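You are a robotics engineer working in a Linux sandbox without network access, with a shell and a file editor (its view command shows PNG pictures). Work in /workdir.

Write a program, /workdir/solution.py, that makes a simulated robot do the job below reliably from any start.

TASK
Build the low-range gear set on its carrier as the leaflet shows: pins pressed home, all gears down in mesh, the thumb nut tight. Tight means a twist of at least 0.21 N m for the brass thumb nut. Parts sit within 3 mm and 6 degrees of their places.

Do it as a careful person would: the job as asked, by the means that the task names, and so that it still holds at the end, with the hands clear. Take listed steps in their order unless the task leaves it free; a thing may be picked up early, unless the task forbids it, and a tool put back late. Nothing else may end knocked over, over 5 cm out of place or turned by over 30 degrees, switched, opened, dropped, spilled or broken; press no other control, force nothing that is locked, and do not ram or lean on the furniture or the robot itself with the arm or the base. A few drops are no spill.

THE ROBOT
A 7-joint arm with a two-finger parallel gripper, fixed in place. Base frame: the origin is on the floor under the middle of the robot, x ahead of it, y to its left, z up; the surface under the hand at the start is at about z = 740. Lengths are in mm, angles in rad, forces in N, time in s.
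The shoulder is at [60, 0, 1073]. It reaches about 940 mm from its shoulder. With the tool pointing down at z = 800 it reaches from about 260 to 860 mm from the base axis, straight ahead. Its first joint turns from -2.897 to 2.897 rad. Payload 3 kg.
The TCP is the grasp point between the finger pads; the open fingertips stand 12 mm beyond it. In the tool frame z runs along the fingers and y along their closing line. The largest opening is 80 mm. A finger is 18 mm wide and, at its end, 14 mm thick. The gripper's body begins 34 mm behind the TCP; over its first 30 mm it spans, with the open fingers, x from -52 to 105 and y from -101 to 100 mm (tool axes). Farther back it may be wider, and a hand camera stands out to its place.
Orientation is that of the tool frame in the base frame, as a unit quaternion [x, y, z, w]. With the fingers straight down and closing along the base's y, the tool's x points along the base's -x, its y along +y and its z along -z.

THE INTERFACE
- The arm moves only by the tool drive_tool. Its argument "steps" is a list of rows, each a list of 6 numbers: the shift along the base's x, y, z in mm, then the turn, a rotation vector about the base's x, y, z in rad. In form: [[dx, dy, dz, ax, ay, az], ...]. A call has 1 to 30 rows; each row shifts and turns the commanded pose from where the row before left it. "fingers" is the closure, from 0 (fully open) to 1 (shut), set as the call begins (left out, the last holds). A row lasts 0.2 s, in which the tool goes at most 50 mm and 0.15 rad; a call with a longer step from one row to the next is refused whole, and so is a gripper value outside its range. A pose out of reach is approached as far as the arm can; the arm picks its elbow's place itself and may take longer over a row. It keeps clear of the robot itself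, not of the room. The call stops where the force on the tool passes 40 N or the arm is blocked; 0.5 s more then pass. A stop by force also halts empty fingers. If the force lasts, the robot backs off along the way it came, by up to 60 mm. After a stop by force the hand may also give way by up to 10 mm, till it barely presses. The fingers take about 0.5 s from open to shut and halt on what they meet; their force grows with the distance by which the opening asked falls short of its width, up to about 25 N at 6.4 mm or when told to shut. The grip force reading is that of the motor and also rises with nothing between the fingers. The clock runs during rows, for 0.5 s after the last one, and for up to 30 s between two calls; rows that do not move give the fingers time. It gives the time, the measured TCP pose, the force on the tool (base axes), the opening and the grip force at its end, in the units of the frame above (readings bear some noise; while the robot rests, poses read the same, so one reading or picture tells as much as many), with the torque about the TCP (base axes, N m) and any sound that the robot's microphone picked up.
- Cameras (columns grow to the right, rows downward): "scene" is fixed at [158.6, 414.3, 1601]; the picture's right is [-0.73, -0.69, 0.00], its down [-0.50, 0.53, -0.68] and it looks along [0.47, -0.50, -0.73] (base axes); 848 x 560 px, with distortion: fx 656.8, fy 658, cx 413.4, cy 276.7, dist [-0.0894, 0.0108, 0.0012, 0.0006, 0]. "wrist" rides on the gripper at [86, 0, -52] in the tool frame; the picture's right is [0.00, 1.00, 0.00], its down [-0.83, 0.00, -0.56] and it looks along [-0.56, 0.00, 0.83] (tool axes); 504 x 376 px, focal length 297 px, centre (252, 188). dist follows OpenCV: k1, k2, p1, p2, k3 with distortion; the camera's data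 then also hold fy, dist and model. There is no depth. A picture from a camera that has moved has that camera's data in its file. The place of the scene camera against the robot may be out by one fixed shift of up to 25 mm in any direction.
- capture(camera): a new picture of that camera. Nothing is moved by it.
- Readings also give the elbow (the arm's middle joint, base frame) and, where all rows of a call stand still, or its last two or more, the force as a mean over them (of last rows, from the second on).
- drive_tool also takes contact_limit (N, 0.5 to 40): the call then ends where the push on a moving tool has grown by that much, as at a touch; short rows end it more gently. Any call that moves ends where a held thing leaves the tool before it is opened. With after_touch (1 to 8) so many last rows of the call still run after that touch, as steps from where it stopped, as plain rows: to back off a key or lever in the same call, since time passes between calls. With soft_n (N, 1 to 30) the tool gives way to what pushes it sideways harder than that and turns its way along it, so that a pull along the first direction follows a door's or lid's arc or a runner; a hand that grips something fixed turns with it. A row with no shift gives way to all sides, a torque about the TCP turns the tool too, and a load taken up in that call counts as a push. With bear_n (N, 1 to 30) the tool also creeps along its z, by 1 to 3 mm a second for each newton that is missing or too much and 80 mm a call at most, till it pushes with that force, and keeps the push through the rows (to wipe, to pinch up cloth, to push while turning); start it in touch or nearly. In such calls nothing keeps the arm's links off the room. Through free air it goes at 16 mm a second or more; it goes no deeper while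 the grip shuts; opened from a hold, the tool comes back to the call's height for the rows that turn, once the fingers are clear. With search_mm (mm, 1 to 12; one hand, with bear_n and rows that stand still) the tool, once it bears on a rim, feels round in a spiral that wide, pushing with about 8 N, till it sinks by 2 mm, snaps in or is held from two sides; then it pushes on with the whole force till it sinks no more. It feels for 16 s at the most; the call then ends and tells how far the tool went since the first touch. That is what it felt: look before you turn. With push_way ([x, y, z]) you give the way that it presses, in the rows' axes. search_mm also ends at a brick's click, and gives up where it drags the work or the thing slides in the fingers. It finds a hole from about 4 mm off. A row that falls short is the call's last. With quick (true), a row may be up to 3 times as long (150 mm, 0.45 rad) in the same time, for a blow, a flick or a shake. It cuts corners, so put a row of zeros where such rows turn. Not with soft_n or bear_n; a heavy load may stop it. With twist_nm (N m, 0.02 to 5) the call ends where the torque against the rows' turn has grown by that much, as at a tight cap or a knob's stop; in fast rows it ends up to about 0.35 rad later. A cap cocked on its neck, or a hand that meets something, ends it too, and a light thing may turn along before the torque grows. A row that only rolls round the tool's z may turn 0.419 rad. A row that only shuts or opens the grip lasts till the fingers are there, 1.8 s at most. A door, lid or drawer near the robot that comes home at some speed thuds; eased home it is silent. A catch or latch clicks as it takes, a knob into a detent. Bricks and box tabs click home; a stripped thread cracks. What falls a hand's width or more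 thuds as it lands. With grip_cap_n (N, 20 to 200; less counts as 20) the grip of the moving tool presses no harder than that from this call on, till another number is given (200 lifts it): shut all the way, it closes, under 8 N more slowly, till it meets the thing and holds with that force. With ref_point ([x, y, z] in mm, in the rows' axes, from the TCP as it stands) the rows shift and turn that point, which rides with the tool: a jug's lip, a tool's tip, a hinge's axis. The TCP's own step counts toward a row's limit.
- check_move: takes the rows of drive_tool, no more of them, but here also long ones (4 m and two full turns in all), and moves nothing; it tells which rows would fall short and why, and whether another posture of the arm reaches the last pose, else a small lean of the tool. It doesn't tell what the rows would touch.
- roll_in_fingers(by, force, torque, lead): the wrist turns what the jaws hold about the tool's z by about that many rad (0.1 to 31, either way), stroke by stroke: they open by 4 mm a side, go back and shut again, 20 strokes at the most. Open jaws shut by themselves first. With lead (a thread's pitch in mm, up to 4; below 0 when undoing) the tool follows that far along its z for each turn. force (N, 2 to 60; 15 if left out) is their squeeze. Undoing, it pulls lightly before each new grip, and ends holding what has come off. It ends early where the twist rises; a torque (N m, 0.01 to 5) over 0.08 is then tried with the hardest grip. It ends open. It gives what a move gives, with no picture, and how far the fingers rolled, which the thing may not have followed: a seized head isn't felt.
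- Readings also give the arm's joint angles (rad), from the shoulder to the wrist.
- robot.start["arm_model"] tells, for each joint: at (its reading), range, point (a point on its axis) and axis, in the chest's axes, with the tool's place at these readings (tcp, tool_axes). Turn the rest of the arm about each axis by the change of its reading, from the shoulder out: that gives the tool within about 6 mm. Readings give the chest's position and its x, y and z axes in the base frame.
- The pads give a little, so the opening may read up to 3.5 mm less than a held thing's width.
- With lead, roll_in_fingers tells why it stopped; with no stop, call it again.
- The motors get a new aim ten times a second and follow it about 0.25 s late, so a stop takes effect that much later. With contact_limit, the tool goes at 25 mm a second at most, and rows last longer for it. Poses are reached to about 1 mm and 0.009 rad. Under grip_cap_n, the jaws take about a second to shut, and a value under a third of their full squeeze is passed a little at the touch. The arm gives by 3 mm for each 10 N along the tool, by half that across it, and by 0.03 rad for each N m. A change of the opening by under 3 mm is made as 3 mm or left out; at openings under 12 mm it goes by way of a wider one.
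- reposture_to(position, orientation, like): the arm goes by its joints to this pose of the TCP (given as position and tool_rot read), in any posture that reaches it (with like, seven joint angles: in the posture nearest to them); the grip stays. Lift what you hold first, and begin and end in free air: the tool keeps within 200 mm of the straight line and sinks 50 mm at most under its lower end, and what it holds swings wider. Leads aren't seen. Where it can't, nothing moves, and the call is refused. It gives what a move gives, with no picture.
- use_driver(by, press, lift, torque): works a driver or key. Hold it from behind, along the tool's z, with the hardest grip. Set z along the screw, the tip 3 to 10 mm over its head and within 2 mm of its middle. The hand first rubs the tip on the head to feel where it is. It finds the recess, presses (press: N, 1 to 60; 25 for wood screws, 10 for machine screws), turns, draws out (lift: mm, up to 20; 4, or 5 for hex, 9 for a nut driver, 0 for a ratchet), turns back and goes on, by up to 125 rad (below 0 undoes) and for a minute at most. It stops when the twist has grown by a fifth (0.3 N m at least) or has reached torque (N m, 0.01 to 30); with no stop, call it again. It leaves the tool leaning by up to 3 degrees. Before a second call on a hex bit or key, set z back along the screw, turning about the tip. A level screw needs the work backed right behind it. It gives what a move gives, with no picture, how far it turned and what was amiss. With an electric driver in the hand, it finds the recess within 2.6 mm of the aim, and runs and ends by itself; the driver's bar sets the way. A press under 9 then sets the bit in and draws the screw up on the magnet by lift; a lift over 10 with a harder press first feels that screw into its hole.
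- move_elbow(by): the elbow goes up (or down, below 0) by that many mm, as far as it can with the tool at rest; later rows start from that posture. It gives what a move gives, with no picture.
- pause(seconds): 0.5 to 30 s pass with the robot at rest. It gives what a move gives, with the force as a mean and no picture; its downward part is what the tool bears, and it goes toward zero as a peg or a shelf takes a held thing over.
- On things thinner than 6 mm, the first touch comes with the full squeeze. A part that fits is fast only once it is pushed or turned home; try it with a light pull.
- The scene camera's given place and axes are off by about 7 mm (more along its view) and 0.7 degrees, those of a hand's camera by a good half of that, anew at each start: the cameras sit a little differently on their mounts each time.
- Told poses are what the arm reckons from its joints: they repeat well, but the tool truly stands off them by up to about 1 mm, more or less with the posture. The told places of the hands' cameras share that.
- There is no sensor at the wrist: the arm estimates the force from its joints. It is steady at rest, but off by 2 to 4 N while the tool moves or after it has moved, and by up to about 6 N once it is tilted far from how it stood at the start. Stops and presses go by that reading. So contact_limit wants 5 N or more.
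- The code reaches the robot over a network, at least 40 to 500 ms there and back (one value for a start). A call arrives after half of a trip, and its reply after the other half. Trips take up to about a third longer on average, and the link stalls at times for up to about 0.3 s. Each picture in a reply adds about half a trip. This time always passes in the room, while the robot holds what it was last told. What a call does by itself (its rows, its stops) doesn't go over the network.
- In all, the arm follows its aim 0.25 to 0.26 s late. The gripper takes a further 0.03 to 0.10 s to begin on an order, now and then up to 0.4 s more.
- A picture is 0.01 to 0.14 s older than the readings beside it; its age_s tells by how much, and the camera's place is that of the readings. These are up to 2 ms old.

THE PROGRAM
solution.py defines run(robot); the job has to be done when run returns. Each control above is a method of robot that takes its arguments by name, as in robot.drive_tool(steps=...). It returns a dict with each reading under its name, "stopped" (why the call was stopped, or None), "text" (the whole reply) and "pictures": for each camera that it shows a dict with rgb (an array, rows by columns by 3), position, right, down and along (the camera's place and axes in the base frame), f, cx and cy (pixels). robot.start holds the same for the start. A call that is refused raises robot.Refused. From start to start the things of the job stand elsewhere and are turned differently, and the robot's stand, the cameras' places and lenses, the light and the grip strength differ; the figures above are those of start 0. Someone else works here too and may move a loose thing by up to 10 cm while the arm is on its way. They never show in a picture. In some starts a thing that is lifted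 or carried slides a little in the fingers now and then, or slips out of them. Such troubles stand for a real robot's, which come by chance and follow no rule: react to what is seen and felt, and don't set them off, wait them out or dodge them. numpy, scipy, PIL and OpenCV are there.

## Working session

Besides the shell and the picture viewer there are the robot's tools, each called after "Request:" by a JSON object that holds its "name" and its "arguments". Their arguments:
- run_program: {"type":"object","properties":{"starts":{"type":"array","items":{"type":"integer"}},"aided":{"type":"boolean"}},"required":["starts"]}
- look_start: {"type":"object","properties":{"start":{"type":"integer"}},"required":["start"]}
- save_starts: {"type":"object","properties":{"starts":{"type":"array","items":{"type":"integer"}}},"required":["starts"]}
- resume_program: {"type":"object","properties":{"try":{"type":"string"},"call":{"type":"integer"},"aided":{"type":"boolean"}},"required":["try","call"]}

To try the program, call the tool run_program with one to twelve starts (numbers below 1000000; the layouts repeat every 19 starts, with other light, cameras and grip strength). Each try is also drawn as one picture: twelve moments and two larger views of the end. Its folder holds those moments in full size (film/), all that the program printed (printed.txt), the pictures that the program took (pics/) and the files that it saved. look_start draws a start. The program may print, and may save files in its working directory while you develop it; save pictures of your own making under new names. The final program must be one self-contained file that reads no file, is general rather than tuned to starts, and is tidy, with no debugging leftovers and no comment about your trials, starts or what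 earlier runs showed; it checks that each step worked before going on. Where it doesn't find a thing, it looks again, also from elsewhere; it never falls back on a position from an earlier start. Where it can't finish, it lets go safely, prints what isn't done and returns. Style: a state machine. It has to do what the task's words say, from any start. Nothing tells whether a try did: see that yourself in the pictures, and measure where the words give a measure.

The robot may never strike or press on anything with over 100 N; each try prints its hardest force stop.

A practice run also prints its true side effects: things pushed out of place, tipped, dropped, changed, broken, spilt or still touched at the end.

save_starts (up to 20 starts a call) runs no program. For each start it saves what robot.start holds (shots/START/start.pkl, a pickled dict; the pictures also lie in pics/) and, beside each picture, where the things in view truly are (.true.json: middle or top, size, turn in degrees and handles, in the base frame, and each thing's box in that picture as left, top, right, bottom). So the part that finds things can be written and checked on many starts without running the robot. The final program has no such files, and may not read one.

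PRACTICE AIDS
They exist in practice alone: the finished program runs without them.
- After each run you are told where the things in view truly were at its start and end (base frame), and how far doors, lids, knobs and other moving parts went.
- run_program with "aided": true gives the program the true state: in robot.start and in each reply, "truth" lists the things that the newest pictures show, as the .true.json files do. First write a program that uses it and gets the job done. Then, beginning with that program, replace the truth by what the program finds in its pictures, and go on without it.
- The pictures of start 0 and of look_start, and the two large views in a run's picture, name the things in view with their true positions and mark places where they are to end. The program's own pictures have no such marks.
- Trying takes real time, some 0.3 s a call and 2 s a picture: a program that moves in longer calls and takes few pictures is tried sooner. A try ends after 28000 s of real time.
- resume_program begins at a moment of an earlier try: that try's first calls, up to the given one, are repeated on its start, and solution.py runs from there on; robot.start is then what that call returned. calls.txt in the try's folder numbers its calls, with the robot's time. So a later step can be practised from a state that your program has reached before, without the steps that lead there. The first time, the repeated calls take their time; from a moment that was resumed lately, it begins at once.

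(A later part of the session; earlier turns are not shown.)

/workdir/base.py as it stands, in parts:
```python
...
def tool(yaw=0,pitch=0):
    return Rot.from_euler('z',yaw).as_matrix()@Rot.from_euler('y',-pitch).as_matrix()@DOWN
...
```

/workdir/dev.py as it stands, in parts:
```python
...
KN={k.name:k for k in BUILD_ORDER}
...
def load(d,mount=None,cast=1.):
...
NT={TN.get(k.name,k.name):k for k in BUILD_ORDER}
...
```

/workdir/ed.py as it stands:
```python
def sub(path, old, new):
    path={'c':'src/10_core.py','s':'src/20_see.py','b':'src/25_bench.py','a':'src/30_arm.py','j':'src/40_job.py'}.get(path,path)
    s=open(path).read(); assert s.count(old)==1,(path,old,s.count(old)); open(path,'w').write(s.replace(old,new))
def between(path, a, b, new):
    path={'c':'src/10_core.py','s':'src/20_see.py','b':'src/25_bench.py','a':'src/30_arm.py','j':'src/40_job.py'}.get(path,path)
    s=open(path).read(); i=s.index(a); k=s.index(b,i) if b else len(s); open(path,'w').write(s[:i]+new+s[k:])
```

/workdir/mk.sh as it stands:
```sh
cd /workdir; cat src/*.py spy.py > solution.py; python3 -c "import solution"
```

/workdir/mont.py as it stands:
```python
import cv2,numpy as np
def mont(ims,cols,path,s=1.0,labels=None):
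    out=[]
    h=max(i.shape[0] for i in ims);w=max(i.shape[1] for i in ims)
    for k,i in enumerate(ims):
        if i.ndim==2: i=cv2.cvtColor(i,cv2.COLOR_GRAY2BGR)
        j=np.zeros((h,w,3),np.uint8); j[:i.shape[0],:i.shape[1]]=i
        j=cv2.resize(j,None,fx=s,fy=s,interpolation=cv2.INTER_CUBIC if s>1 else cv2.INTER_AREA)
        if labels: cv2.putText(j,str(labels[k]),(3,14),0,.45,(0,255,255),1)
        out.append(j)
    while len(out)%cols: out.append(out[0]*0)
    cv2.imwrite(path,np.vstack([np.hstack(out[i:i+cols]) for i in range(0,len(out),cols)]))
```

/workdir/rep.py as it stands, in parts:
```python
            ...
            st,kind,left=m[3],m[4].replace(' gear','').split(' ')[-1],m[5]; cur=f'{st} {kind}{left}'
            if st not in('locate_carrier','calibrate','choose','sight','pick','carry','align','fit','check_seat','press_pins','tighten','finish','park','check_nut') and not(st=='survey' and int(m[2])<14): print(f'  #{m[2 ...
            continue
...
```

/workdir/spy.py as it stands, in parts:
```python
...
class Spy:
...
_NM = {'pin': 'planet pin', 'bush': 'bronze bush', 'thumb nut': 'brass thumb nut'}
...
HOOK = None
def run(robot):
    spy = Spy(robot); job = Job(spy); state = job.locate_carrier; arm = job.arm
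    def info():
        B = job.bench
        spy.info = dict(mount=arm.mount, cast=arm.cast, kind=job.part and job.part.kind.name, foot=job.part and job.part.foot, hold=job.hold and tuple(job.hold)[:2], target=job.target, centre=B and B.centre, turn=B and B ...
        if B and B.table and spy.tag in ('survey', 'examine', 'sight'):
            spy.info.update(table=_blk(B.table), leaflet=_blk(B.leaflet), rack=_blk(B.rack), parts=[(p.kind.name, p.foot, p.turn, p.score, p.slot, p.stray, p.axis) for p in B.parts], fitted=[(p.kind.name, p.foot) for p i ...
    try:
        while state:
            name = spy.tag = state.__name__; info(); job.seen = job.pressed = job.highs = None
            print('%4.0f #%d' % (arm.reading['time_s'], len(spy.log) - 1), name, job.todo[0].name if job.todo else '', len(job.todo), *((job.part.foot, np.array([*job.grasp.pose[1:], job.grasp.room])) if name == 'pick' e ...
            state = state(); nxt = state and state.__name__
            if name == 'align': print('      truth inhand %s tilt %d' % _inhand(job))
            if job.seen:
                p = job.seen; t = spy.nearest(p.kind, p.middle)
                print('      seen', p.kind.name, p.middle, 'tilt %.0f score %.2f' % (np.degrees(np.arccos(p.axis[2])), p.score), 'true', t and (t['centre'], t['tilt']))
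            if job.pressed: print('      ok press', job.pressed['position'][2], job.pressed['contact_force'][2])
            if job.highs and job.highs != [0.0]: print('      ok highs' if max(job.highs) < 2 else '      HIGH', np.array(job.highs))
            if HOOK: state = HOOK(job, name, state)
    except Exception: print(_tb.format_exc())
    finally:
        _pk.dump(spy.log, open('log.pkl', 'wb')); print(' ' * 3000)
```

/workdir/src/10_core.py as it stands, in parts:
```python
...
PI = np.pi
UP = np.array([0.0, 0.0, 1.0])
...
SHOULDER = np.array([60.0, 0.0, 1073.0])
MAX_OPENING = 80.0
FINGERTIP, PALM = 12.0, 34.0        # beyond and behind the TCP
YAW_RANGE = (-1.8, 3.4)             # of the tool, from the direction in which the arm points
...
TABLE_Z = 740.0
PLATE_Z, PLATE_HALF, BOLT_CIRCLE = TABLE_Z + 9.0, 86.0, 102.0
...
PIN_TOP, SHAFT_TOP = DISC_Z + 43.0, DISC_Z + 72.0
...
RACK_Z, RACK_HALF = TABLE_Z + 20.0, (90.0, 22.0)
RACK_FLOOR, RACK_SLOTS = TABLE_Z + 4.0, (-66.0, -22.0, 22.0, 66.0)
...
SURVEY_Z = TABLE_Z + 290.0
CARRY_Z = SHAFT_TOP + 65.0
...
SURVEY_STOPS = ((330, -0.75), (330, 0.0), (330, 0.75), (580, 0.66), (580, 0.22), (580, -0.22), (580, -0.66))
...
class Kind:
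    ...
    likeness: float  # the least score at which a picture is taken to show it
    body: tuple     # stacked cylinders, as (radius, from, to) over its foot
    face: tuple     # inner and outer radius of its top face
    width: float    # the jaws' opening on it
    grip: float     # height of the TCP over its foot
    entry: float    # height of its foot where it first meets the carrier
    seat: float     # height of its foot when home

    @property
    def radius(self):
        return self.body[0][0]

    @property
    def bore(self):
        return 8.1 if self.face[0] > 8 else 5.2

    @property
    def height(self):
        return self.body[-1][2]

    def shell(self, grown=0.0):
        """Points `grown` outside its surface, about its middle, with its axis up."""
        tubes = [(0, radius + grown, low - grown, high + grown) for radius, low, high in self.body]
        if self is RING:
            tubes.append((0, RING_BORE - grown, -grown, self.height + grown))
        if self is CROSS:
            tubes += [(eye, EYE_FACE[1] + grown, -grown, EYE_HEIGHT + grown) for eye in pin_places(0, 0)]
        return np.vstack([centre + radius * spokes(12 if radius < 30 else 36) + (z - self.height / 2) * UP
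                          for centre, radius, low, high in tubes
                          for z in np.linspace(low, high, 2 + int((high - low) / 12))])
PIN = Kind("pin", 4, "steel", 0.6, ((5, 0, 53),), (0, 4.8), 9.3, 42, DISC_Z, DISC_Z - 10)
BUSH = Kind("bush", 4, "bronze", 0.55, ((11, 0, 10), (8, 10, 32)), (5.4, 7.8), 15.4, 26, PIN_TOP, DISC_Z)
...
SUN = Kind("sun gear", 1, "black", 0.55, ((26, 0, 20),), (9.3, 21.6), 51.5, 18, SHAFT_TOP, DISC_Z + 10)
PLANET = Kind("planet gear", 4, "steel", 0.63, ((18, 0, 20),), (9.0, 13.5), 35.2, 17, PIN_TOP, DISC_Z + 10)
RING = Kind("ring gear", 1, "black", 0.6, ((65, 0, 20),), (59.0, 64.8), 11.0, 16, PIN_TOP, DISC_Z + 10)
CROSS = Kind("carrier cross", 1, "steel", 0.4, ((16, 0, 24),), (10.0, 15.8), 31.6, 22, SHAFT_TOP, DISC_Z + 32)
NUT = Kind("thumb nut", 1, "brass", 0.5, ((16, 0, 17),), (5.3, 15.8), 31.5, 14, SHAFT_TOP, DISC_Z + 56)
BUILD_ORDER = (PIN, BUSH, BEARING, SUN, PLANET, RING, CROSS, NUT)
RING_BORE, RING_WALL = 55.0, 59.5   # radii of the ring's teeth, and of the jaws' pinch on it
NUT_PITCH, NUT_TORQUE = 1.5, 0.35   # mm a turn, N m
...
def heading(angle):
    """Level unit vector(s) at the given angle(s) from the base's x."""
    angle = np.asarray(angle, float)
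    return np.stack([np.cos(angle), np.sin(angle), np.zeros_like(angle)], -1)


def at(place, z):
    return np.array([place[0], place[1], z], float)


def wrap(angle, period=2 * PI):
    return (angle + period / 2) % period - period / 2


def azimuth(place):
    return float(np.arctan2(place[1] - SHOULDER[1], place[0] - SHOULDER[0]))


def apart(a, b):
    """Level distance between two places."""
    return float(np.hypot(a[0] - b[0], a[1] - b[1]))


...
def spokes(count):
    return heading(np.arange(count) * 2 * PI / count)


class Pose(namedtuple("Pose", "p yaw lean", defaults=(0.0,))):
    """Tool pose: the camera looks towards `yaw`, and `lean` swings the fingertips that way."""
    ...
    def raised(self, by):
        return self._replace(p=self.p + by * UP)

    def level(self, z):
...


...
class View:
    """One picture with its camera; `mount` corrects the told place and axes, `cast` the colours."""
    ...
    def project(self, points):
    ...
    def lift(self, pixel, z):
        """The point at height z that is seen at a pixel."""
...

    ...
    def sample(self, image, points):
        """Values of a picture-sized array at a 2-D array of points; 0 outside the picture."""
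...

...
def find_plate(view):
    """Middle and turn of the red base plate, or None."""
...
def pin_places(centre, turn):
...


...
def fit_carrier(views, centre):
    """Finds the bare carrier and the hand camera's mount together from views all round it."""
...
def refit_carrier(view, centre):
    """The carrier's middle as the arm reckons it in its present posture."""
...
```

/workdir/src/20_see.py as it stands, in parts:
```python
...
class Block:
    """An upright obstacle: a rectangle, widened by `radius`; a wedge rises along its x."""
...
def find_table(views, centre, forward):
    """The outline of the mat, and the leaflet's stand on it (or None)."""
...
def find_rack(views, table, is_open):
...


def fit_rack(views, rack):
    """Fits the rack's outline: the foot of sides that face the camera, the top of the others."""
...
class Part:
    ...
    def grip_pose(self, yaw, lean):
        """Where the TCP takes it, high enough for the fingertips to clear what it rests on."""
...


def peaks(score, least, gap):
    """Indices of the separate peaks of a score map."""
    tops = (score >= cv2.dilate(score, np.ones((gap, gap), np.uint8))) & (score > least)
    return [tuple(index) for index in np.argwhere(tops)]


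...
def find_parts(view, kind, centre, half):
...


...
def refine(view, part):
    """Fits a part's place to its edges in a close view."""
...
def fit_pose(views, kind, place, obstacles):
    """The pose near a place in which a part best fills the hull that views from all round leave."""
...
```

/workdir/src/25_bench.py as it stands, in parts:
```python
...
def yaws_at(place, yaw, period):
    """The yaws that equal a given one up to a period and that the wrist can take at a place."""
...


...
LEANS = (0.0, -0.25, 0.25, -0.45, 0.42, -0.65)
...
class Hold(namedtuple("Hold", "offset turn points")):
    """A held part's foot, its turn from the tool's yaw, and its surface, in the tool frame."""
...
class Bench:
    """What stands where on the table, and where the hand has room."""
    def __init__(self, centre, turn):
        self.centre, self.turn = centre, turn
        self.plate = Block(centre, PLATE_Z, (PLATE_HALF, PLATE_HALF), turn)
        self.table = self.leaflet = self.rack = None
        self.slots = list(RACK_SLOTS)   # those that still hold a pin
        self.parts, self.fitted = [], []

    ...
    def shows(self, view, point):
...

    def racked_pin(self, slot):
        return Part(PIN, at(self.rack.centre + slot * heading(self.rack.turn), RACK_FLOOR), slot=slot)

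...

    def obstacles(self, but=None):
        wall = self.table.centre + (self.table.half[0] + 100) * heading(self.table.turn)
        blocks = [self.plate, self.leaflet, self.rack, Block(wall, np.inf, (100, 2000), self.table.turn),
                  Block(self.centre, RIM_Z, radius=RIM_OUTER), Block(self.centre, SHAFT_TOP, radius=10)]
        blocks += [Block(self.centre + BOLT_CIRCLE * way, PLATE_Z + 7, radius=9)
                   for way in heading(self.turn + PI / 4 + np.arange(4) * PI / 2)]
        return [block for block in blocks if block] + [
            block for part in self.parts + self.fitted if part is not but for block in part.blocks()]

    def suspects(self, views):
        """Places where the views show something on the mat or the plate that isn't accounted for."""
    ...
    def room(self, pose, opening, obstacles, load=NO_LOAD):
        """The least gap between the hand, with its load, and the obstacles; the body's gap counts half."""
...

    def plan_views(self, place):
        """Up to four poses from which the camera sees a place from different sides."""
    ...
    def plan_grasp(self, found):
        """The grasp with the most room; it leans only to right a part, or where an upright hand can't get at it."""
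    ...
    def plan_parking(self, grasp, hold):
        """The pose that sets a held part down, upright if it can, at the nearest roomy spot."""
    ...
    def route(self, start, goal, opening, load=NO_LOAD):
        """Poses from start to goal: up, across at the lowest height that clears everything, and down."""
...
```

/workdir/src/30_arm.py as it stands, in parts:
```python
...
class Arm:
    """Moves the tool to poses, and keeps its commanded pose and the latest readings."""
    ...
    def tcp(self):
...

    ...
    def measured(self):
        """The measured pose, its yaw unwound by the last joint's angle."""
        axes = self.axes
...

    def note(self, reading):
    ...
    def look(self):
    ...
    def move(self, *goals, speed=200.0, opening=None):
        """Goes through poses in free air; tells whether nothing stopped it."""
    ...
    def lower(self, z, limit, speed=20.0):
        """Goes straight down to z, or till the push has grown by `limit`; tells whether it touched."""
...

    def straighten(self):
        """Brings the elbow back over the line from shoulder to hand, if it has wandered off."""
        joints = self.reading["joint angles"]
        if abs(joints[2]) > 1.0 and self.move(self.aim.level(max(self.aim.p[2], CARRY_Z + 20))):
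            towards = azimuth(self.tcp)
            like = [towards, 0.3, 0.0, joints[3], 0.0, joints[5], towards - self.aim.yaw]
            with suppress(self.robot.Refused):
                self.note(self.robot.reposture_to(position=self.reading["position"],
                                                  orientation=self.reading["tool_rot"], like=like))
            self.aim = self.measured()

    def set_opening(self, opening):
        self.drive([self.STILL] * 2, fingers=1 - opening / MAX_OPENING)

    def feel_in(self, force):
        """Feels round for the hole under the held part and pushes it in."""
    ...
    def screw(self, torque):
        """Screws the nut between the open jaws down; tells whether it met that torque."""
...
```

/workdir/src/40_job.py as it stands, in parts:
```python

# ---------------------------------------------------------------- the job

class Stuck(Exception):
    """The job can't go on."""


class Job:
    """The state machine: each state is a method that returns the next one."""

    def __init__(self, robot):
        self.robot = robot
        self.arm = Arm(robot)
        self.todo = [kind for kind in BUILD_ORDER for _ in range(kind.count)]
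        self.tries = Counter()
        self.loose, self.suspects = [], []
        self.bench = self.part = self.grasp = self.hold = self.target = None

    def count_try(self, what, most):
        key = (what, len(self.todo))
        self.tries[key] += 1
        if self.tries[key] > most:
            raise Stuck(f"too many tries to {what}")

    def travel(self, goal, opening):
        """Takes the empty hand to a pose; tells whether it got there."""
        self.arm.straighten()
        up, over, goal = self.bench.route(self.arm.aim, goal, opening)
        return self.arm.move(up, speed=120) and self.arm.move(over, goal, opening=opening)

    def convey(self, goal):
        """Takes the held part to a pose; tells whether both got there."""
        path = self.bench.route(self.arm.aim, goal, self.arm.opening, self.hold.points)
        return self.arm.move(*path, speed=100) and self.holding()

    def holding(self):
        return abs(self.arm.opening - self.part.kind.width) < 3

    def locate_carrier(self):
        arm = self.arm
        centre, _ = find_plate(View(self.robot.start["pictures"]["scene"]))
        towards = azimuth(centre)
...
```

```bash
cd /workdir && cat > t17.py <<'E'
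from dev import *
D=pickle.load(open('inhand2.pkl','rb')); R={}
print({a.d[9:]:a.info['mount'][:3].round(0).tolist() for a,b in D})
ims=[]
for a,v in D:
    for w in (a,v): w.rgb=w.rgb.astype(np.float32)
    k=KN[v.kind.name]; foot=v.tcp+v.tool@v.info['hold'][0]
    T=[t for t in v.truth if NT.get(t['name']) is k]; t=min(T,key=lambda t:np.linalg.norm(t['centre']-foot)) if T else None
    tr=(t['centre']-foot-k.height/2*UP)@v.tool if t else np.zeros(3)
    r=k.width/2; top=k.grip-k.height
    P=v.project(v.tcp+np.array([[r,-.5*min(r,8),min(top+14,k.grip-2)],[-.4*r,.5*min(r,8),top]])@v.tool.T).astype(int)
    def prof(w,sh=0):
        g=np.log(w.rgb[:,P[0,0]:P[1,0]].mean(2)+20); g=gaussian_filter1d(g,2,axis=0,order=1); return np.tanh(g/.08).mean(1)
    A,B=prof(a),prof(v); lo,hi=P[0,1],min(P[1,1],372)
    def ch(B): return min(np.abs(A[lo:hi]-B[lo+s:hi+s]).max() for s in range(-4,5))
    R.setdefault(k.name,[]).append((ch(B),ch(np.r_[B[10:],np.zeros(10)]),ch(np.r_[B[35:],np.zeros(35)]),*tr,int(a.d[14:])))
for k,r in R.items():
    r=np.array(r); ok=(np.abs(r[:,5])<1.5); print(k,len(r),'same',np.sort(r[ok,0])[-5:],'10px',np.sort(r[ok,1])[:6],'35px',np.sort(r[ok,2])[:4]); 
    if (~ok).any(): print(r[~ok])
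E
python3 t17.py 2>&1 | grep -v Warn
```

```text
{'start1': [4.0, 1.0, -1.0], 'start11': [2.0, 2.0, -6.0], 'start14': [-1.0, -1.0, -3.0], 'start15': [0.0, -0.0, 3.0], 'start4': [1.0, -0.0, 9.0], 'start6': [-3.0, -2.0, -4.0], 'start8': [-3.0, 1.0, 3.0], 'start9': [-5.0, -1.0, 13.0]}
pin 32 same [0.77 0.83 0.91 0.93 1.11] 10px [0.09 0.09 0.11 0.14 0.29 0.34] 35px [0.09 0.11 0.12 0.14]
bush 31 same [0.53 0.59 0.61 0.63 0.71] 10px [1.04 1.29 1.36 1.43 1.44 1.49] 35px [0.93 0.94 0.96 0.96]
[[ 1.24  1.4   0.99 -1.89 -0.41  1.71  9.  ]]
thrust bearing 7 same [0.71 0.73 0.81 0.82 0.91] 10px [0.66 0.67 0.67 0.8  0.85 0.93] 35px [0.77 0.85 0.85 0.87]
sun gear 7 same [0.2  0.28 0.29 0.29 0.3 ] 10px [0.95 0.98 1.01 1.01 1.05 1.07] 35px [0.93 0.94 0.97 0.98]
planet gear 27 same [0.52 0.53 0.54 0.58 0.6 ] 10px [1.05 1.11 1.11 1.13 1.14 1.2 ] 35px [0.9  0.9  0.92 0.93]
[[ 1.35  1.09  0.99 -0.74  0.01  3.7  15.  ]]
ring gear 6 same [0.17 0.2  0.29 0.32] 10px [0.21 0.29 0.33 0.38] 35px [0.34 0.35 0.56 0.62]
[[ 0.23  0.34  0.36 -0.73  0.17  4.05 14.  ]
 [ 0.11  0.27  0.37  0.98 -0.08  3.06  8.  ]]
carrier cross 6 same [0.31 0.38 0.4  0.41 0.82] 10px [1.05 1.05 1.14 1.17 1.17 1.24] 35px [1.14 1.3  1.34 1.37]
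thumb nut 5 same [0.18 0.19 0.26 0.33 0.36] 10px [1.16 1.28 1.4  1.41 1.42] 35px [1.16 1.3  1.35 1.37]
```

```bash
cd /workdir && cat > t19.py <<'E'
from dev import *
R={}
for d in ['013_start0','014_start2']+['011_start%d'%k for k in (1,4,6,8,9,11,14,15)]:
    V=load('runs/'+d); rk=None
    for v in V:
        rk=([t for t in v.truth or [] if t['name']=='pin holder'] or [rk])[0]
        if v.cam!='wrist' or v.tag not in('survey','sight') or not rk or v.i>600: continue
        if v.tag=='sight' and v.kind is not PIN: continue
        pins=[t['centre'] for w in V if abs(w.i-v.i)<(14 if v.tag=='survey' else 1) and w.tag==v.tag for t in w.truth or [] if t['name']=='planet pin']
        rack=Block(at(rk['centre'],RACK_Z),RACK_Z,RACK_HALF,np.radians(rk['yaw']))
        if v.sample(v.free,rack.centre[None,None])[0,0]<1: continue
        rack,_=fit_rack([v],rack)
        for s in RACK_SLOTS:
            c=rack.centre+s*heading(rack.turn); P=c+np.array([2.5*spokes(12),15*spokes(12)])
            if v.sample(v.free,P).min()<1 or np.linalg.norm(c-v.place)>(480 if v.tag=='survey' else 170): continue
            b=v.sample(v.rgb,P).mean(2); R.setdefault((v.tag,any(apart(p,c)<6 for p in pins)),[]).append(b[0].mean()/np.median(b[1]))
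for k,r in R.items(): print(k,len(r),np.percentile(r,[0,2,10,25,50,75,90,98,100]))
E
python3 t19.py
```

```text
('survey', False) 45 [0.18 0.19 0.2  0.21 0.22 0.3  0.34 0.36 0.38]
```

```bash
cd /workdir && cat > t19.py <<'E'
from dev import *
R={}
for d in ['013_start0','014_start2']+['011_start%d'%k for k in (1,4,6,8,9,11,14,15)]:
    V=load('runs/'+d)
    S={tuple(t['centre']) for v in V if v.i<26 for t in v.truth or [] if t['name']=='planet pin' and abs(t['centre'][2]-770)<2}
    for v in V:
        if v.cam!='wrist' or v.tag not in('survey','sight'): continue
        full=v.i<30
        if not full and (d[:3]!='011' or v.i<110): continue
        for s in S:
            c=at(s,RACK_Z); P=c+np.array([2.5*spokes(12),15*spokes(12)])
            if v.sample(v.free,P).min()<1 or np.linalg.norm(c-v.place)>480: continue
            b=v.sample(v.rgb,P).mean(2); R.setdefault((v.tag,full),[]).append(b[0].mean()/np.median(b[1]))
for k,r in R.items(): print(k,len(r),np.percentile(r,[0,2,10,25,50,75,90,98,100]))
E
python3 t19.py
```

```text
('survey', True) 80 [0.5  0.51 0.54 0.56 0.59 0.62 0.66 0.68 0.69]
('sight', True) 27 [0.59 0.61 0.63 0.66 0.7  0.72 0.74 0.78 0.81]
('survey', False) 170 [0.13 0.14 0.17 0.21 0.28 0.41 0.73 0.81 0.83]
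('sight', False) 18 [0.08 0.11 0.19 0.28 0.34 0.6  0.69 0.7  0.71]
```

```bash
cd /workdir && python3 - <<'E'
from ed import *
sub('b','''        self.slots = list(RACK_SLOTS)   # those that still hold a pin\n''','')
between('b','    def racked_pin','    def obstacles','''    def missing(self, wanted):
        return Counter(wanted) - Counter(part.kind for part in self.parts)

    def update(self, views, wanted):
        """Finds the furniture and the standing parts anew."""
        if self.table is None:
            towards = azimuth(self.centre)
            self.table, self.leaflet = find_table(views, self.centre, towards + wrap(self.turn - towards, PI / 2))
        self.rack = find_rack(views, self.table, self.is_open) or self.rack
        racked = [Part(PIN, slot_foot(self.rack, slot), slot=slot) for slot in RACK_SLOTS if self.rack]
        self.parts = [part for part in self.parts if part.stray] + [pin for pin in racked if is_racked(views, pin)]
        found = [(part, view) for kind in self.missing(wanted) for view in views
                 for part in find_parts(view, kind, view.lift(view.middle, TABLE_Z), 330)
                 if part.score > kind.likeness and self.shows(view, part.foot)]
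        found.sort(key=lambda f: ((f[0].kind is PIN) - (f[0].kind is CROSS),
                                  apart(f[0].foot, f[1].place) / 1500 - f[0].score))
        for part, _ in found:
            if part.kind is PIN and any(block.beside(part.foot) < 20 for block in self.obstacles()):
                continue
            if all(apart(part.foot, other.middle) > 16 + 10 * other.stray for other in self.parts):
                self.parts.append(part)

''')
sub('s','''def peaks(score''','''def slot_foot(rack, slot):
    return at(rack.centre + slot * heading(rack.turn), RACK_FLOOR)


def is_racked(views, pin):
    """Whether a pin stands in its slot, which would show as a dark hole if it didn't."""
    points = at(pin.foot, RACK_Z) + np.array([2.5, 15])[:, None, None] * spokes(12)
    lights = [view.sample(view.rgb, points).mean(2) for view in views if view.sample(view.free, points).all()]
    return bool(lights) and np.median([hole.mean() / np.median(wood) for hole, wood in lights]) > 0.46


def peaks(score''')
between('a','    def straighten','    def set_opening','''    @property
    def crooked(self):
        """Whether the elbow has wandered off the plane of shoulder and hand."""
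        return abs(self.reading["joint angles"][2]) > 0.65

    def straighten(self):
        joints, towards = self.reading["joint angles"], azimuth(self.tcp)
        like = [towards, 0.3, 0.0, joints[3], 0.0, joints[5], towards - self.aim.yaw]
        with suppress(self.robot.Refused):
            self.note(self.robot.reposture_to(position=self.reading["position"],
                                              orientation=self.reading["tool_rot"], like=like))
            self.aim = self.measured()

''')
open('src/40_job.py','w').write('''

# ---------------------------------------------------------------- the job

class Stuck(Exception):
    """The job can't go on."""


class Job:
    """The state machine: each state is a method that returns the next one."""

    def __init__(self, robot):
        self.robot = robot
        self.arm = Arm(robot)
        self.todo = [kind for kind in BUILD_ORDER for _ in range(kind.count)]
        self.tries = Counter()
        self.loose, self.suspects = [], []
        self.bench = self.part = self.grasp = self.hold = self.target = self.place = None

    def count_try(self, what, most):
        """Counts the tries at something for the part in turn, and gives up after the most."""
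        key = (what, len(self.todo))
        self.tries[key] += 1
        if self.tries[key] > most:
            raise Stuck(f"too many tries to {what}")
        return self.tries[key]

    def tidy_posture(self):
        arm, bench = self.arm, self.bench
        high = arm.aim.level(max(arm.aim.p[2], CARRY_Z + 20))
        if arm.crooked and bench.room(high.raised(-50), arm.opening, bench.obstacles()) > 10 and arm.move(high):
            arm.straighten()

    def travel(self, goal, opening):
        """Takes the empty hand to a pose; tells whether it got there."""
        up, over, goal = self.bench.route(self.arm.aim, goal, opening)
        if not self.arm.move(up, speed=120):
            return False
        self.tidy_posture()
        return self.arm.move(over, goal, opening=opening)

    def convey(self, goal):
        """Takes the held part to a pose; tells whether both got there."""
        path = self.bench.route(self.arm.aim, goal, self.arm.opening, self.hold.points)
        return self.arm.move(*path, speed=100) and self.holding()

    def holding(self):
        return abs(self.arm.opening - self.part.kind.width) < 3

    def locate_carrier(self):
        arm = self.arm
        centre, _ = find_plate(View(self.robot.start["pictures"]["scene"]))
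        towards = azimuth(centre)
        arm.move(Pose(at(centre - 100 * heading(towards), SURVEY_Z), towards))
        views = [arm.look()]
        centre, _ = find_plate(views[0])
        for yaw in towards + np.array([-1.5, 0.0, 1.5, 3.0]):
            arm.move(Pose(at(centre, SHAFT_TOP + 30), yaw))
            views.append(arm.look())
        centre, turn, arm.mount, share = fit_carrier(views, centre)
        grey = np.median([view.sample(view.rgb, (centre + 25 * spokes(60))[None]) for view in views], (0, 1, 2))
        arm.cast = grey / grey.mean()
        self.bench = Bench(centre, turn)
        return self.survey

    def survey(self):
        self.count_try("find the parts", 8)
        arm, towards = self.arm, azimuth(self.bench.centre)
        arm.move(arm.aim.level(SURVEY_Z))
        views = []
        for distance, swing in SURVEY_STOPS:
            arm.move(Pose(at(SHOULDER + distance * heading(towards + swing), SURVEY_Z), towards + swing),
                     opening=MAX_OPENING)
            views.append(arm.look())
            if arm.crooked:
                arm.straighten()
        self.bench.update(views, self.todo)
        self.suspects = self.bench.suspects(views)
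        return self.examine

    def examine(self):
        """Seeks the parts that aren't standing anywhere, by close looks at what else the survey saw."""
        arm, bench = self.arm, self.bench
        missing = bench.missing(self.todo)
        if not (missing and self.suspects):
            return self.choose
        self.suspects.sort(key=lambda place: -apart(place, self.part.foot if self.part else bench.centre))
        place = self.suspects.pop()
        views = [arm.look() for pose in bench.plan_views(place) if self.travel(pose, MAX_OPENING)]
        if len(views) > 1:
            near = [block for block in bench.obstacles() if block.beside(place) < 100]
            part = max((fit_pose(views, kind, place, near) for kind in missing), key=lambda part: part.score)
            self.seen = part
            if part.score > 0.45:
                bench.parts.append(part)
        return self.examine

    def choose(self):
        if not self.todo:
            return self.finish
        plans = [(part, self.bench.plan_grasp(part)) for part in self.bench.parts if part.kind is self.todo[0]]
        plans = [(part, grasp) for part, grasp in plans if grasp]
        if not plans:
            return self.survey
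        self.part, self.grasp = max(plans, key=lambda plan: 30 * (plan[0].stray or plan[0] is self.part)
                                    + min(plan[1].room, 10) - 20 * abs(plan[1].pose.lean))
        return self.sight

    def sight(self):
        self.count_try("get hold of the part", 14)
        arm, bench, part, kind = self.arm, self.bench, self.part, self.part.kind
        if not self.travel(self.grasp.pose.raised(95 if kind is RING else 50), self.grasp.opening):
            return self.survey
        if part.stray:
            return self.pick
        view = arm.look()
        if part.slot is not None:
            rack, share = fit_rack([view], bench.rack)
            part.foot = slot_foot(rack, part.slot)
            if share < 0.3 or not is_racked([view], part):
                return self.survey
        else:
            seen = [p for p in find_parts(view, kind, part.foot, 20)
                    if p.score > kind.likeness and apart(p.foot, part.foot) < 12]
            if not seen:
                return self.doubt
            part.foot, part.turn = seen[0].foot, seen[0].turn
            refine(view, part)
        self.grasp = self.grasp._replace(pose=part.grip_pose(*self.grasp.pose[1:]))
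        return self.pick

    def doubt(self):
        """The part isn't as it seemed: has its place examined."""
        self.bench.parts.remove(self.part)
        self.suspects = [at(self.part.middle, TABLE_Z + 10)]
        return self.examine

    def pick(self):
        arm, part, pose = self.arm, self.grasp.part, self.grasp.pose
        arm.move(pose.raised(30), speed=120)
        if arm.lower(pose.p[2], 8) and arm.tcp[2] > pose.p[2] + 3:
            return self.doubt
        arm.set_opening(0)
        if not self.holding():
            arm.set_opening(self.grasp.opening)
            return self.doubt
        offset = (part.foot - arm.tcp) @ arm.axes
        offset[1] = -RING_WALL if part.kind is RING else 0.0
        self.hold = Hold(offset, part.turn - arm.measured().yaw, (part.points - arm.tcp) @ arm.axes)
        self.bench.parts.remove(self.part)
        if not (arm.move(pose.raised(25), speed=60) and self.holding()):
            return self.lost
        return self.park if pose.lean or part.axis[2] < 1 else self.carry

    def park(self):
        arm = self.arm
        pose, spot = self.bench.plan_parking(self.grasp, self.hold)
        if pose.lean < min(LEANS):
            if not self.convey(Pose(at(pose.p, SHAFT_TOP), pose.yaw)):
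                return self.lost
            self.tidy_posture()
        if not self.convey(pose.raised(22)):
            return self.lost
        arm.lower(pose.p[2] - 1, 6, 10)
        arm.set_opening(self.grasp.opening)
        self.part = Part(self.part.kind, spot, self.hold.turn + pose.yaw)
        self.bench.parts.append(self.part)
        return self.choose

    def lost(self):
        self.count_try("carry the part", 8)
        return self.park if self.holding() else self.survey

    def yaw_over(self, place):
        """The yaw over a pin's place that keeps the shaft on the camera's side of the hand."""
        middle = azimuth(place) + np.mean(YAW_RANGE)
        outward = np.arctan2(*(place - self.bench.centre)[1::-1])
        return middle + np.clip(wrap(outward - middle), *(YAW_RANGE - np.mean(YAW_RANGE)))

    def fitting_yaw(self):
        kind, middle = self.part.kind, azimuth(self.target) + np.mean(YAW_RANGE)
        if kind.count > 1:
            return self.yaw_over(self.target)
        if kind is NUT:
            return middle
        yaws = yaws_at(self.target, self.bench.turn - (self.hold.turn if kind is CROSS else 0), PI / 2)
        return yaws[np.abs(yaws - middle).argmin()]

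    def carry(self):
        bench, kind = self.bench, self.part.kind
        places = pin_places(bench.centre, bench.turn) if kind.count > 1 else [bench.centre]
        self.target = at(places[self.todo.count(kind) - 1], kind.seat)
        over = self.hold.pose(at(self.target, SHAFT_TOP + 20 + 0.3 * kind.radius), self.fitting_yaw())
        share = min((PLATE_HALF + 50 + kind.radius) / max(apart(self.part.foot, bench.centre), 1), 1)
        beside = self.hold.pose(at(bench.centre + share * (self.part.foot - bench.centre), TABLE_Z), over.yaw)
        low = bench.route(self.arm.aim, beside, self.arm.opening, self.hold.points)[1]
        return self.align if self.convey(low) and self.convey(over) else self.lost

    def align(self):
        arm, bench, kind = self.arm, self.bench, self.part.kind
        self.place = self.target + refit_carrier(arm.look(), bench.centre) - bench.centre
        near = self.hold.pose(at(self.place, kind.entry + 20), arm.aim.yaw)
        return self.fit if arm.move(near, speed=100) and self.holding() else self.lost

    def fit(self):
        """Lowers the held part as far as the hand can go, feeling for the hole or the mesh on the way."""
        arm, kind = self.arm, self.part.kind
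        grip, yaw = self.hold.offset[2], arm.aim.yaw
        lowest = kind.seat + grip - 1.5
        enough = kind.seat + grip + min(11, 0.55 * (kind.entry - kind.seat))
        if kind.count == 1 and lowest < SHAFT_TOP - PALM + 1.5:
            lowest = SHAFT_TOP - PALM + 1.5
            enough = lowest + 1.5
        if kind is NUT:
            enough = SHAFT_TOP + grip - 3
        for twist in (0, 1, -1, 0.5, -0.5) if kind in (PLANET, RING) else (0, 0):
            if twist:
                arm.move(arm.aim.level(max(arm.tcp[2] + 3, PIN_TOP - 6 + grip)), speed=40)
                arm.move(self.hold.pose(self.place, yaw + 2.1 * twist / kind.radius).level(arm.aim.p[2]))
            arm.lower(lowest, 10, 12)
            if arm.tcp[2] > kind.entry + grip + 6:
                break
            if arm.tcp[2] > enough and kind is not RING and self.holding():
                arm.feel_in(10)
            if arm.tcp[2] < enough and self.holding():
                arm.set_opening(kind.width + 9)
                return self.tighten if kind is NUT else self.check_seat
            if not self.holding():
                break
        return self.lost

    def feel_top(self, pose, opening, top):
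        """Touches a part from above, with the jaws astride its bore; tells how far its top is above `top`."""
        arm = self.arm
        arm.move(arm.aim.level(pose.p[2]), speed=100)
        arm.move(pose, opening=opening)
        arm.lower(top + FINGERTIP - 2, 8, 12)
        return arm.tcp[2] - FINGERTIP - top

    def check_seat(self):
        arm, kind = self.arm, self.part.kind
        held, top = arm.aim, kind.seat + kind.height
        highs = [0.0]
        if kind is RING:
            across = Pose(2 * self.place - held.p, held.yaw)
            highs = [self.feel_top(pose.level(SHAFT_TOP + 20), 0, top) for pose in (across, held)]
        elif kind in (SUN, PLANET, CROSS):
            highs = [self.feel_top(held.raised(20), 21, top)]
        self.highs = highs
        arm.move(arm.aim.level(SHAFT_TOP + 25), speed=100)
        if max(highs) > 2:
            self.count_try("seat the part", 4)
            arm.set_opening(kind.width + 9)
            arm.lower(max(kind.seat + highs[-1] + self.hold.offset[2], held.p[2]), 8)
            arm.set_opening(0)
            arm.move(arm.aim.level(max(arm.tcp[2], PIN_TOP - 6 + kind.grip)), speed=30)
            return self.fit
        self.bench.fitted.append(Part(kind, self.target))
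        self.todo.pop(0)
        if kind is PIN:
            self.loose.append(self.target)
        return self.press_pins

    def press_pins(self):
        arm = self.arm
        if "pop" in arm.heard:
            self.count_try("press the pins home", 4)
            self.loose = [part.foot for part in self.bench.fitted if part.kind is PIN]
            if self.part.kind is BUSH:
                self.loose = [self.target]
        arm.heard.clear()
        if not self.loose:
            return self.choose
        place = self.loose.pop()
        pose = Pose(at(place, PIN_TOP + FINGERTIP), self.yaw_over(place))
        arm.move(pose.level(SHAFT_TOP + 25), opening=0)
        arm.move(pose.raised(6), speed=100)
        arm.lower(pose.p[2] - 7, 32, 8)
        self.pressed = arm.reading
        arm.move(pose.level(SHAFT_TOP + 25), speed=100)
        return self.press_pins

    def tighten(self):
        self.count_try("tighten the nut", 6)
        arm = self.arm
        arm.move(Pose(at(self.target, max(arm.tcp[2], NUT.seat + 20)), arm.aim.yaw))
        return self.check_seat if arm.screw(NUT_TORQUE) else self.tighten

    def finish(self):
        self.arm.move(self.arm.aim.level(SURVEY_Z))

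    def run(self):
        state = self.locate_carrier
        try:
            while state:
                state = state()
        except Stuck as why:
            print(why)


def run(robot):
    Job(robot).run()
''')
sub('spy.py',"            if HOOK:","""            if nxt == 'lost' and arm.opening < 3:
                spy.tag = 'x_lost'; spy.capture(camera='scene'); known = [p.middle for p in job.bench.parts + job.bench.fitted]
                print('      FELL', [(t['centre'], t['tilt']) for t in spy.truth if t['name'] == _NM.get(job.part.kind.name, job.part.kind.name) and all(np.linalg.norm(t['centre'] - k) > 8 for k in known)], 'from', job.part.foot, 'centre', job.bench.centre)
            if len(spy.log) > 1300: print('too long'); break
            if HOOK:""")
sub('rep.py',"'park','check_nut')","'check_nut','examine')")
E
sh mk.sh
```

```text
(no output)
```

Request:
{"name": "run_program", "arguments": {"starts": [1,8,9], "aided": true}}

```text
start 1: the program ran to its end; ended at 986 s after 431 calls; force stops 0; side effects: none; picture: runs/016_start1/film.png
truly, at the start (base frame, mm): bronze bush middle [487.0, 311.0, 756.0], turned -99.0 degrees; planet gear middle [792.0, 145.0, 750.0], turned -77.0 degrees; bronze bush middle [493.0, 655.0, 756.0], turned 23.0 degrees; planet gear middle [557.0, 410.0, 750.0], turned -131.0 degrees; bronze bush middle [820.0, 293.0, 756.0], turned 124.0 degrees; planet gear middle [465.0, 221.0, 750.0], turned 55.0 degrees; bronze bush middle [552.0, 108.0, 756.0], turned -30.0 degrees; planet gear middle [625.0, 446.0, 750.0], turned -116.0 degrees; thrust bearing middle [207.0, 709.0, 745.0], turned -101.0 degrees; sun gear middle [440.0, 706.0, 750.0], turned -133.0 degrees; ring gear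 middle [307.0, 629.0, 750.0], turned 132.0 degrees; carrier cross middle [159.0, 809.0, 752.0], turned -45.0 degrees; planet pin middle [639.0, 362.0, 770.0], turned -56.0 degrees; planet pin middle [664.0, 325.0, 770.0], turned -56.0 degrees; planet pin middle [689.0, 289.0, 770.0], turned -56.0 degrees; planet pin middle [714.0, 253.0, 770.0], turned -56.0 degrees
truly, at the end (base frame, mm): planet gear middle [413.0, 480.0, 800.0], turned 93.0 degrees; planet gear middle [453.0, 521.0, 800.0], turned -163.0 degrees; planet gear middle [453.0, 441.0, 800.0], turned -87.0 degrees; planet gear middle [492.0, 480.0, 800.0], turned 105.0 degrees; sun gear middle [453.0, 481.0, 800.0], turned -96.0 degrees; ring gear middle [452.0, 481.0, 800.0], turned -161.0 degrees; carrier cross middle [452.0, 480.0, 824.0], turned -45.0 degrees; planet pin middle [453.0, 521.0, 796.0], turned 0.0 degrees; planet pin middle [413.0, 481.0, 796.0], turned 126.0 degrees; planet pin middle [453.0, 441.0, 796.0], turned -168.0 degrees; planet pin middle [493.0, 481.0, 796.0], turned -56.0 degrees; brass thumb nut middle [453.0, 481.0, 844.0], turned -128.0 degrees; leaflet middle [671.0, 699.0, 873.0], turned -45.0 degrees; pin holder middle [677.0, 305.0, 750.0], turned -56.0 degrees

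start 8: the program ran to its end; ended at 955 s after 491 calls; force stops 0; side effects: none; picture: runs/016_start8/film.png
truly, at the start (base frame, mm): bronze bush middle [440.0, 126.0, 756.0], turned -158.0 degrees; planet gear middle [449.0, 72.0, 750.0], turned -11.0 degrees; bronze bush middle [552.0, -234.0, 756.0], turned -75.0 degrees; planet gear middle [823.0, -142.0, 750.0], turned 9.0 degrees; bronze bush middle [693.0, -238.0, 756.0], turned 10.0 degrees; planet gear middle [625.0, -237.0, 750.0], turned 140.0 degrees; bronze bush middle [776.0, 20.0, 756.0], turned 2.0 degrees; planet gear middle [403.0, -105.0, 750.0], turned -6.0 degrees; thrust bearing middle [778.0, 89.0, 745.0], turned -98.0 degrees; sun gear middle [650.0, 289.0, 750.0], turned -167.0 degrees; ring gear middle [497.0, 314.0, 750.0], turned -151.0 degrees; carrier cross middle [556.0, 496.0, 752.0], turned -178.0 degrees; planet pin middle [667.0, -18.0, 770.0], turned -96.0 degrees; planet pin middle [662.0, -62.0, 770.0], turned -96.0 degrees; planet pin middle [658.0, -106.0, 770.0], turned -96.0 degrees; planet pin middle [653.0, -150.0, 770.0], turned -96.0 degrees
truly, at the end (base frame, mm): bronze bush middle [582.0, 148.0, 796.0], turned -79.0 degrees; planet gear middle [582.0, 92.0, 800.0], turned 167.0 degrees; bronze bush middle [639.0, 92.0, 796.0], turned -95.0 degrees; planet gear middle [639.0, 148.0, 800.0], turned 44.0 degrees; bronze bush middle [582.0, 92.0, 796.0], turned -126.0 degrees; planet gear middle [639.0, 92.0, 800.0], turned 101.0 degrees; bronze bush middle [639.0, 148.0, 796.0], turned -91.0 degrees; planet gear middle [581.0, 148.0, 800.0], turned 144.0 degrees; sun gear middle [610.0, 120.0, 800.0], turned -86.0 degrees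; ring gear middle [609.0, 121.0, 800.0], turned -96.0 degrees; carrier cross middle [556.0, 496.0, 752.0], turned -178.0 degrees; planet pin middle [638.0, 148.0, 796.0], turned -26.0 degrees; planet pin middle [582.0, 148.0, 796.0], turned 93.0 degrees; planet pin middle [582.0, 92.0, 796.0], turned 152.0 degrees; planet pin middle [638.0, 92.0, 796.0], turned -94.0 degrees; brass thumb nut middle [751.0, 443.0, 748.0], turned -116.0 degrees

start 9: the program ran to its end; ended at 1036 s after 422 calls; force stops 1, the hardest at 40 N; side effects: none; picture: runs/016_start9/film.png
truly, at the start (base frame, mm): bronze bush middle [555.0, -118.0, 756.0], turned 4.0 degrees; planet gear middle [712.0, 137.0, 750.0], turned -69.0 degrees; bronze bush middle [501.0, -124.0, 756.0], turned -52.0 degrees; planet gear middle [443.0, -144.0, 750.0], turned -106.0 degrees; bronze bush middle [689.0, 32.0, 756.0], turned 6.0 degrees; planet gear middle [650.0, -296.0, 750.0], turned -65.0 degrees; bronze bush middle [728.0, -92.0, 756.0], turned -40.0 degrees; planet gear middle [428.0, -78.0, 750.0], turned -63.0 degrees; thrust bearing middle [345.0, 184.0, 745.0], turned -111.0 degrees; sun gear middle [688.0, 300.0, 750.0], turned -35.0 degrees; ring gear middle [551.0, 238.0, 750.0], turned 12.0 degrees; carrier cross middle [522.0, 390.0, 752.0], turned -132.0 degrees; planet pin middle [659.0, -97.0, 770.0], turned -101.0 degrees; planet pin middle [650.0, -141.0, 770.0], turned -101.0 degrees; planet pin middle [641.0, -184.0, 770.0], turned -101.0 degrees; planet pin middle [633.0, -227.0, 770.0], turned -101.0 degrees
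truly, at the end (base frame, mm): planet gear middle [532.0, 99.0, 800.0], turned 85.0 degrees; bronze bush middle [531.0, 42.0, 796.0], turned 167.0 degrees; planet gear middle [588.0, 42.0, 800.0], turned -123.0 degrees; planet gear middle [531.0, 42.0, 800.0], turned 168.0 degrees; planet gear middle [588.0, 98.0, 800.0], turned 16.0 degrees; sun gear middle [560.0, 70.0, 800.0], turned 27.0 degrees; ring gear middle [559.0, 70.0, 800.0], turned 77.0 degrees; carrier cross middle [560.0, 70.0, 824.0], turned -90.0 degrees; planet pin middle [532.0, 98.0, 796.0], turned 45.0 degrees; planet pin middle [532.0, 42.0, 796.0], turned 146.0 degrees; planet pin middle [588.0, 42.0, 796.0], turned -92.0 degrees; planet pin middle [588.0, 98.0, 796.0], turned -13.0 degrees; brass thumb nut middle [560.0, 70.0, 844.0], turned 35.0 degrees; leaflet middle [866.0, 77.0, 873.0], turned -88.0 degrees; pin holder middle [643.0, -164.0, 750.0], turned -103.0 degrees
```

```bash
cd /workdir; python3 rep.py 015 | cut -c1-200 | head -100; grep -h "ok press" runs/015_start1/printed.txt | awk '{printf "%s/%s ",$3,$4}'; grep -h "ok highs" runs/015*/printed.txt | cut -c15- | tr '\n' ' '; grep -c repost runs/015*/printed.txt
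```

```text
grep: runs/015_start1/printed.txt: No such file or directory
grep: runs/015*/printed.txt: No such file or directory
grep: runs/015*/printed.txt: No such file or directory
```

```bash
cd /workdir && python3 rep.py 016 | cut -c1-200 | head -100; grep -h "ok press" runs/016_start1/printed.txt | awk '{printf "%s/%s ",$3,$4}'; grep -h "ok highs" runs/016*/printed.txt | cut -c15- | tr '\n' ' '; grep -c repost runs/016*/printed.txt
```

```text
== 016_start1
   align pin17 inhand [ -0.5  -0.3 -73.4] tilt 1
   align pin16 inhand [55.4 18.1 29.9] tilt 0
   align pin15 inhand [41.1 39.6 29.6] tilt 0
   align pin14 inhand [39.7 38.7 29.8] tilt 0
   fit pin14 #95 bear_n: 10 search_mm: 4 [452.8 519.8 811.6] [1.0 -0.1 1.5] 9.2 it sank and bears again or is snap
   align bush13 inhand [ -1.7  -0.6 -32.6] tilt 0
   align bush12 inhand [ -1.5  -0.9 -31.4] tilt 0
   align bush11 inhand [ -1.5  -0.2 -32.4] tilt 0
  #166 park bush10
   align bush10 inhand [ -1.   -0.3 -31.8] tilt 0
   align bearing9 inhand [-0.7  0.5 -5.6] tilt 0
  #204 park sun8
   align sun8 inhand [-0.5  0.8 -7.4] tilt 0
   align planet7 inhand [ -0.   -0.8 -34.6] tilt 0
   align planet6 inhand [ -1.1  -0.1 -33.8] tilt 0
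   align planet5 inhand [ -1.   -0.5 -34.2] tilt 1
   align planet4 inhand [ -0.4  -0.3 -34.1] tilt 0
   align ring3 inhand [ -2.    0.5 -48.5] tilt 0
  #359 park cross2
  #365 doubt cross2
   examine cross2 seen carrier cross [175.7 653.  753.2] tilt 175 score 0.18 true ([201.0, 678.0, 752.0], 0)
  #377 survey cross2
   align cross2 inhand [-1.3  1.  -5.3] tilt 0
   pops: {'fit bush': '#113 #132 #153', 'fit planet': '#256', 'fit ring': '#327'}
== 016_start8
   align pin17 inhand [ -0.3  -0.7 -73.6] tilt 0
   fit pin17 #40 bear_n: 10 search_mm: 4 [637.7 90.9 812.3] [-0.3 0.6 -1.0] 9.5 it sank and bears again or is
   align pin16 inhand [49.9 22.5 30.7] tilt 0
   fit pin16 #64 bear_n: 10 search_mm: 4 [582.6 94.1 812.1] [-2.1 -0.7 0.4] 9.4 it sank and bears again or is
   align pin15 inhand [39.8 38.1 31.4] tilt 0
   align pin14 inhand [40.8 37.2 30.8] tilt 0
   align bush13 inhand [  2.   -0.6 -32. ] tilt 1
   fit bush13 #122 bear_n: 10 search_mm: 4 [639.6 91.8 806.3] [-3.7 -0.4 0.3] 15.5 it sank and bears again or is pop
   align bush12 inhand [  1.4   0.2 -32.5] tilt 1
   fit bush12 #142 bear_n: 10 search_mm: 4 [581.0 91.3 805.6] [-2.4 0.6 1.3] 15.5 it sank and bears again or is pop
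   carry bush11 #158  [762.3 29.6 816.1] [-0.7 -1.9 0.0] 0.0 the held thing left the tool;
   carry bush11 FELL [([762.0, -14.0, 750.0], 98)] from [776.4  20.5 740. ] centre [611.  120.6 780. ]
  #159 lost bush11
  #159 survey bush11
   examine bush11 seen bush [762.8 -13.8 751. ] tilt 101 score 0.77 true ([762.0, -14.0, 750.0], 98)
  #192 park bush11
  #201 doubt bush11
   examine bush11 seen bush [494.9 -28.7 768.2] tilt 42 score 0.37 true ([488.0, -28.0, 756.0], 0)
   align bush11 inhand [ -0.1  -0.1 -31.6] tilt 0
  #231 survey bush10
   align bush10 inhand [  1.6  -0.7 -32.4] tilt 1
   fit bush10 #261 bear_n: 10 search_mm: 4 [639.6 149.9 805.6] [-3.2 -0.2 0.8] 15.5 it sank and bears again or is
   align bearing9 inhand [ 2.   0.  -6.4] tilt 0
   align sun8 inhand [ 3.2  1.1 -8.5] tilt 1
   fit sun8 #292 bear_n: 10 search_mm: 4 [610.0 121.0 819.2] [0.0 1.2 -2.9] 51.8 it sank and bears again or is
   align planet7 inhand [  1.2  -0.9 -34.2] tilt 0
   align planet6 inhand [  0.    0.7 -34.1] tilt 0
   align planet5 inhand [  1.8   0.3 -34. ] tilt 0
   fit planet5 #361 bear_n: 10 search_mm: 4 [580.0 147.9 806.8] [1.4 0.7 1.0] 35.1 it sank and bears again or is
   align planet4 inhand [  1.8  -2.1 -35.1] tilt 0
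   align ring3 inhand [  1.1  -1.9 -48. ] tilt 1
   press_pins cross2 Traceback (most recent call last):
   press_pins cross2 File "solution.py", line 1273, in run
   press_pins cross2 state = state(); nxt = state and state.__name__
   press_pins cross2 File "solution.py", line 1196, in press_pins
   press_pins cross2 self.count_try("press the pins home", 4)
   press_pins cross2 ~~~~~~~~~~~~~~^^^^^^^^^^^^^^^^^^^^^^^^^^
   press_pins cross2 File "solution.py", line 954, in count_try
   press_pins cross2 raise Stuck(f"too many tries to {what}")
   press_pins cross2 <run_path>.Stuck: too many tries to press the pins home
   pops: {'press_pins pin': '#46', 'fit bush': '#122 #142 #225', 'fit planet': '#326 #360', 'fit ring': '#416', 'press_pins cross': '#440 #457 #474 #491'}
== 016_start9
   pick pin17 #33  [631.5 -228.8 810.5] [-0.8 -0.4 0.5] 0.0 the held thing left the tool;
   pick pin17 FELL [([630.0, -228.0, 770.0], 0)] from [ 631.6 -228.6  744. ] centre [559.2  69.1 780. ]
  #34 lost pin17
  #34 survey pin17
   align pin17 inhand [  1.3   0.  -73.5] tilt 0
   press_pins pin16 #66 contact_limit: 32 [588.8 97.8 836.3] [-1.5 -0.7 1.7] 0.0 passed its limit at 40 N (the  snap
   align pin16 inhand [40.  41.1 31.2] tilt 0
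   align pin15 inhand [54.9 17.9 30.5] tilt 0
   align pin14 inhand [41.  38.5 29.6] tilt 0
   fit pin14 #120 bear_n: 10 search_mm: 4 [533.6 96.7 811.4] [0.4 -0.2 3.6] 9.2 it sank and bears again or is snap
   align bush13 inhand [  1.5  -0.8 -33.2] tilt 0
   align bush12 inhand [  0.1  -0.2 -32.9] tilt 0
   align bush11 inhand [ -2.1   0.4 -32. ] tilt 1
   align bush10 inhand [ -2.5   0.1 -33.4] tilt 0
   align bearing9 inhand [-1.4  0.8 -5.5] tilt 0
   align sun8 inhand [-1.4  1.  -7.9] tilt 0
   align planet7 inhand [ -0.9  -0.3 -34.2] tilt 0
   align planet6 inhand [ -0.7  -0.1 -33.9] tilt 0
   align planet5 inhand [ -0.5  -0.5 -34.4] tilt 0
   align planet4 inhand [ -1.3  -0.  -35.7] tilt 0
   fit planet4 #338 bear_n: 10 search_mm: 4 [532.4 99.2 806.3] [-0.3 -2.2 0.2] 35.3 it sank and bears again or is pop
   align ring3 inhand [ -1.8   0.9 -48.5] tilt 1
   align cross2 inhand [-2.1  0.2 -5.4] tilt 0
   pops: {'fit bush': '#138 #156 #175 #196', 'fit planet': '#268 #303 #338'}
835.4/13.8 835.4/15.1 835.8/1.1 835.6/16.9 835.5/15.2 835.3/18.2 835.3/13.3 835.6/16.2 835.6/16.4 835.2/17.0 835.5/15.8 835.6/14.5 835.5/16.2 835.4/15.4 835.5/14.7  [0.4]  [0.4]  [0.7]  [0.6]  [0.6]  [0.5 0.4]  [0.5]  [0.7]  [0.7]  [0.6]  [1.]  [1.1]  [0.8 0.7]  [0.9]  [1.1]  [1.2]  [0.9]  [0.8]  [1.2 0.9]  [0.8] runs/016_start1/printed.txt:4
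runs/016_start8/printed.txt:8
runs/016_start9/printed.txt:8
```

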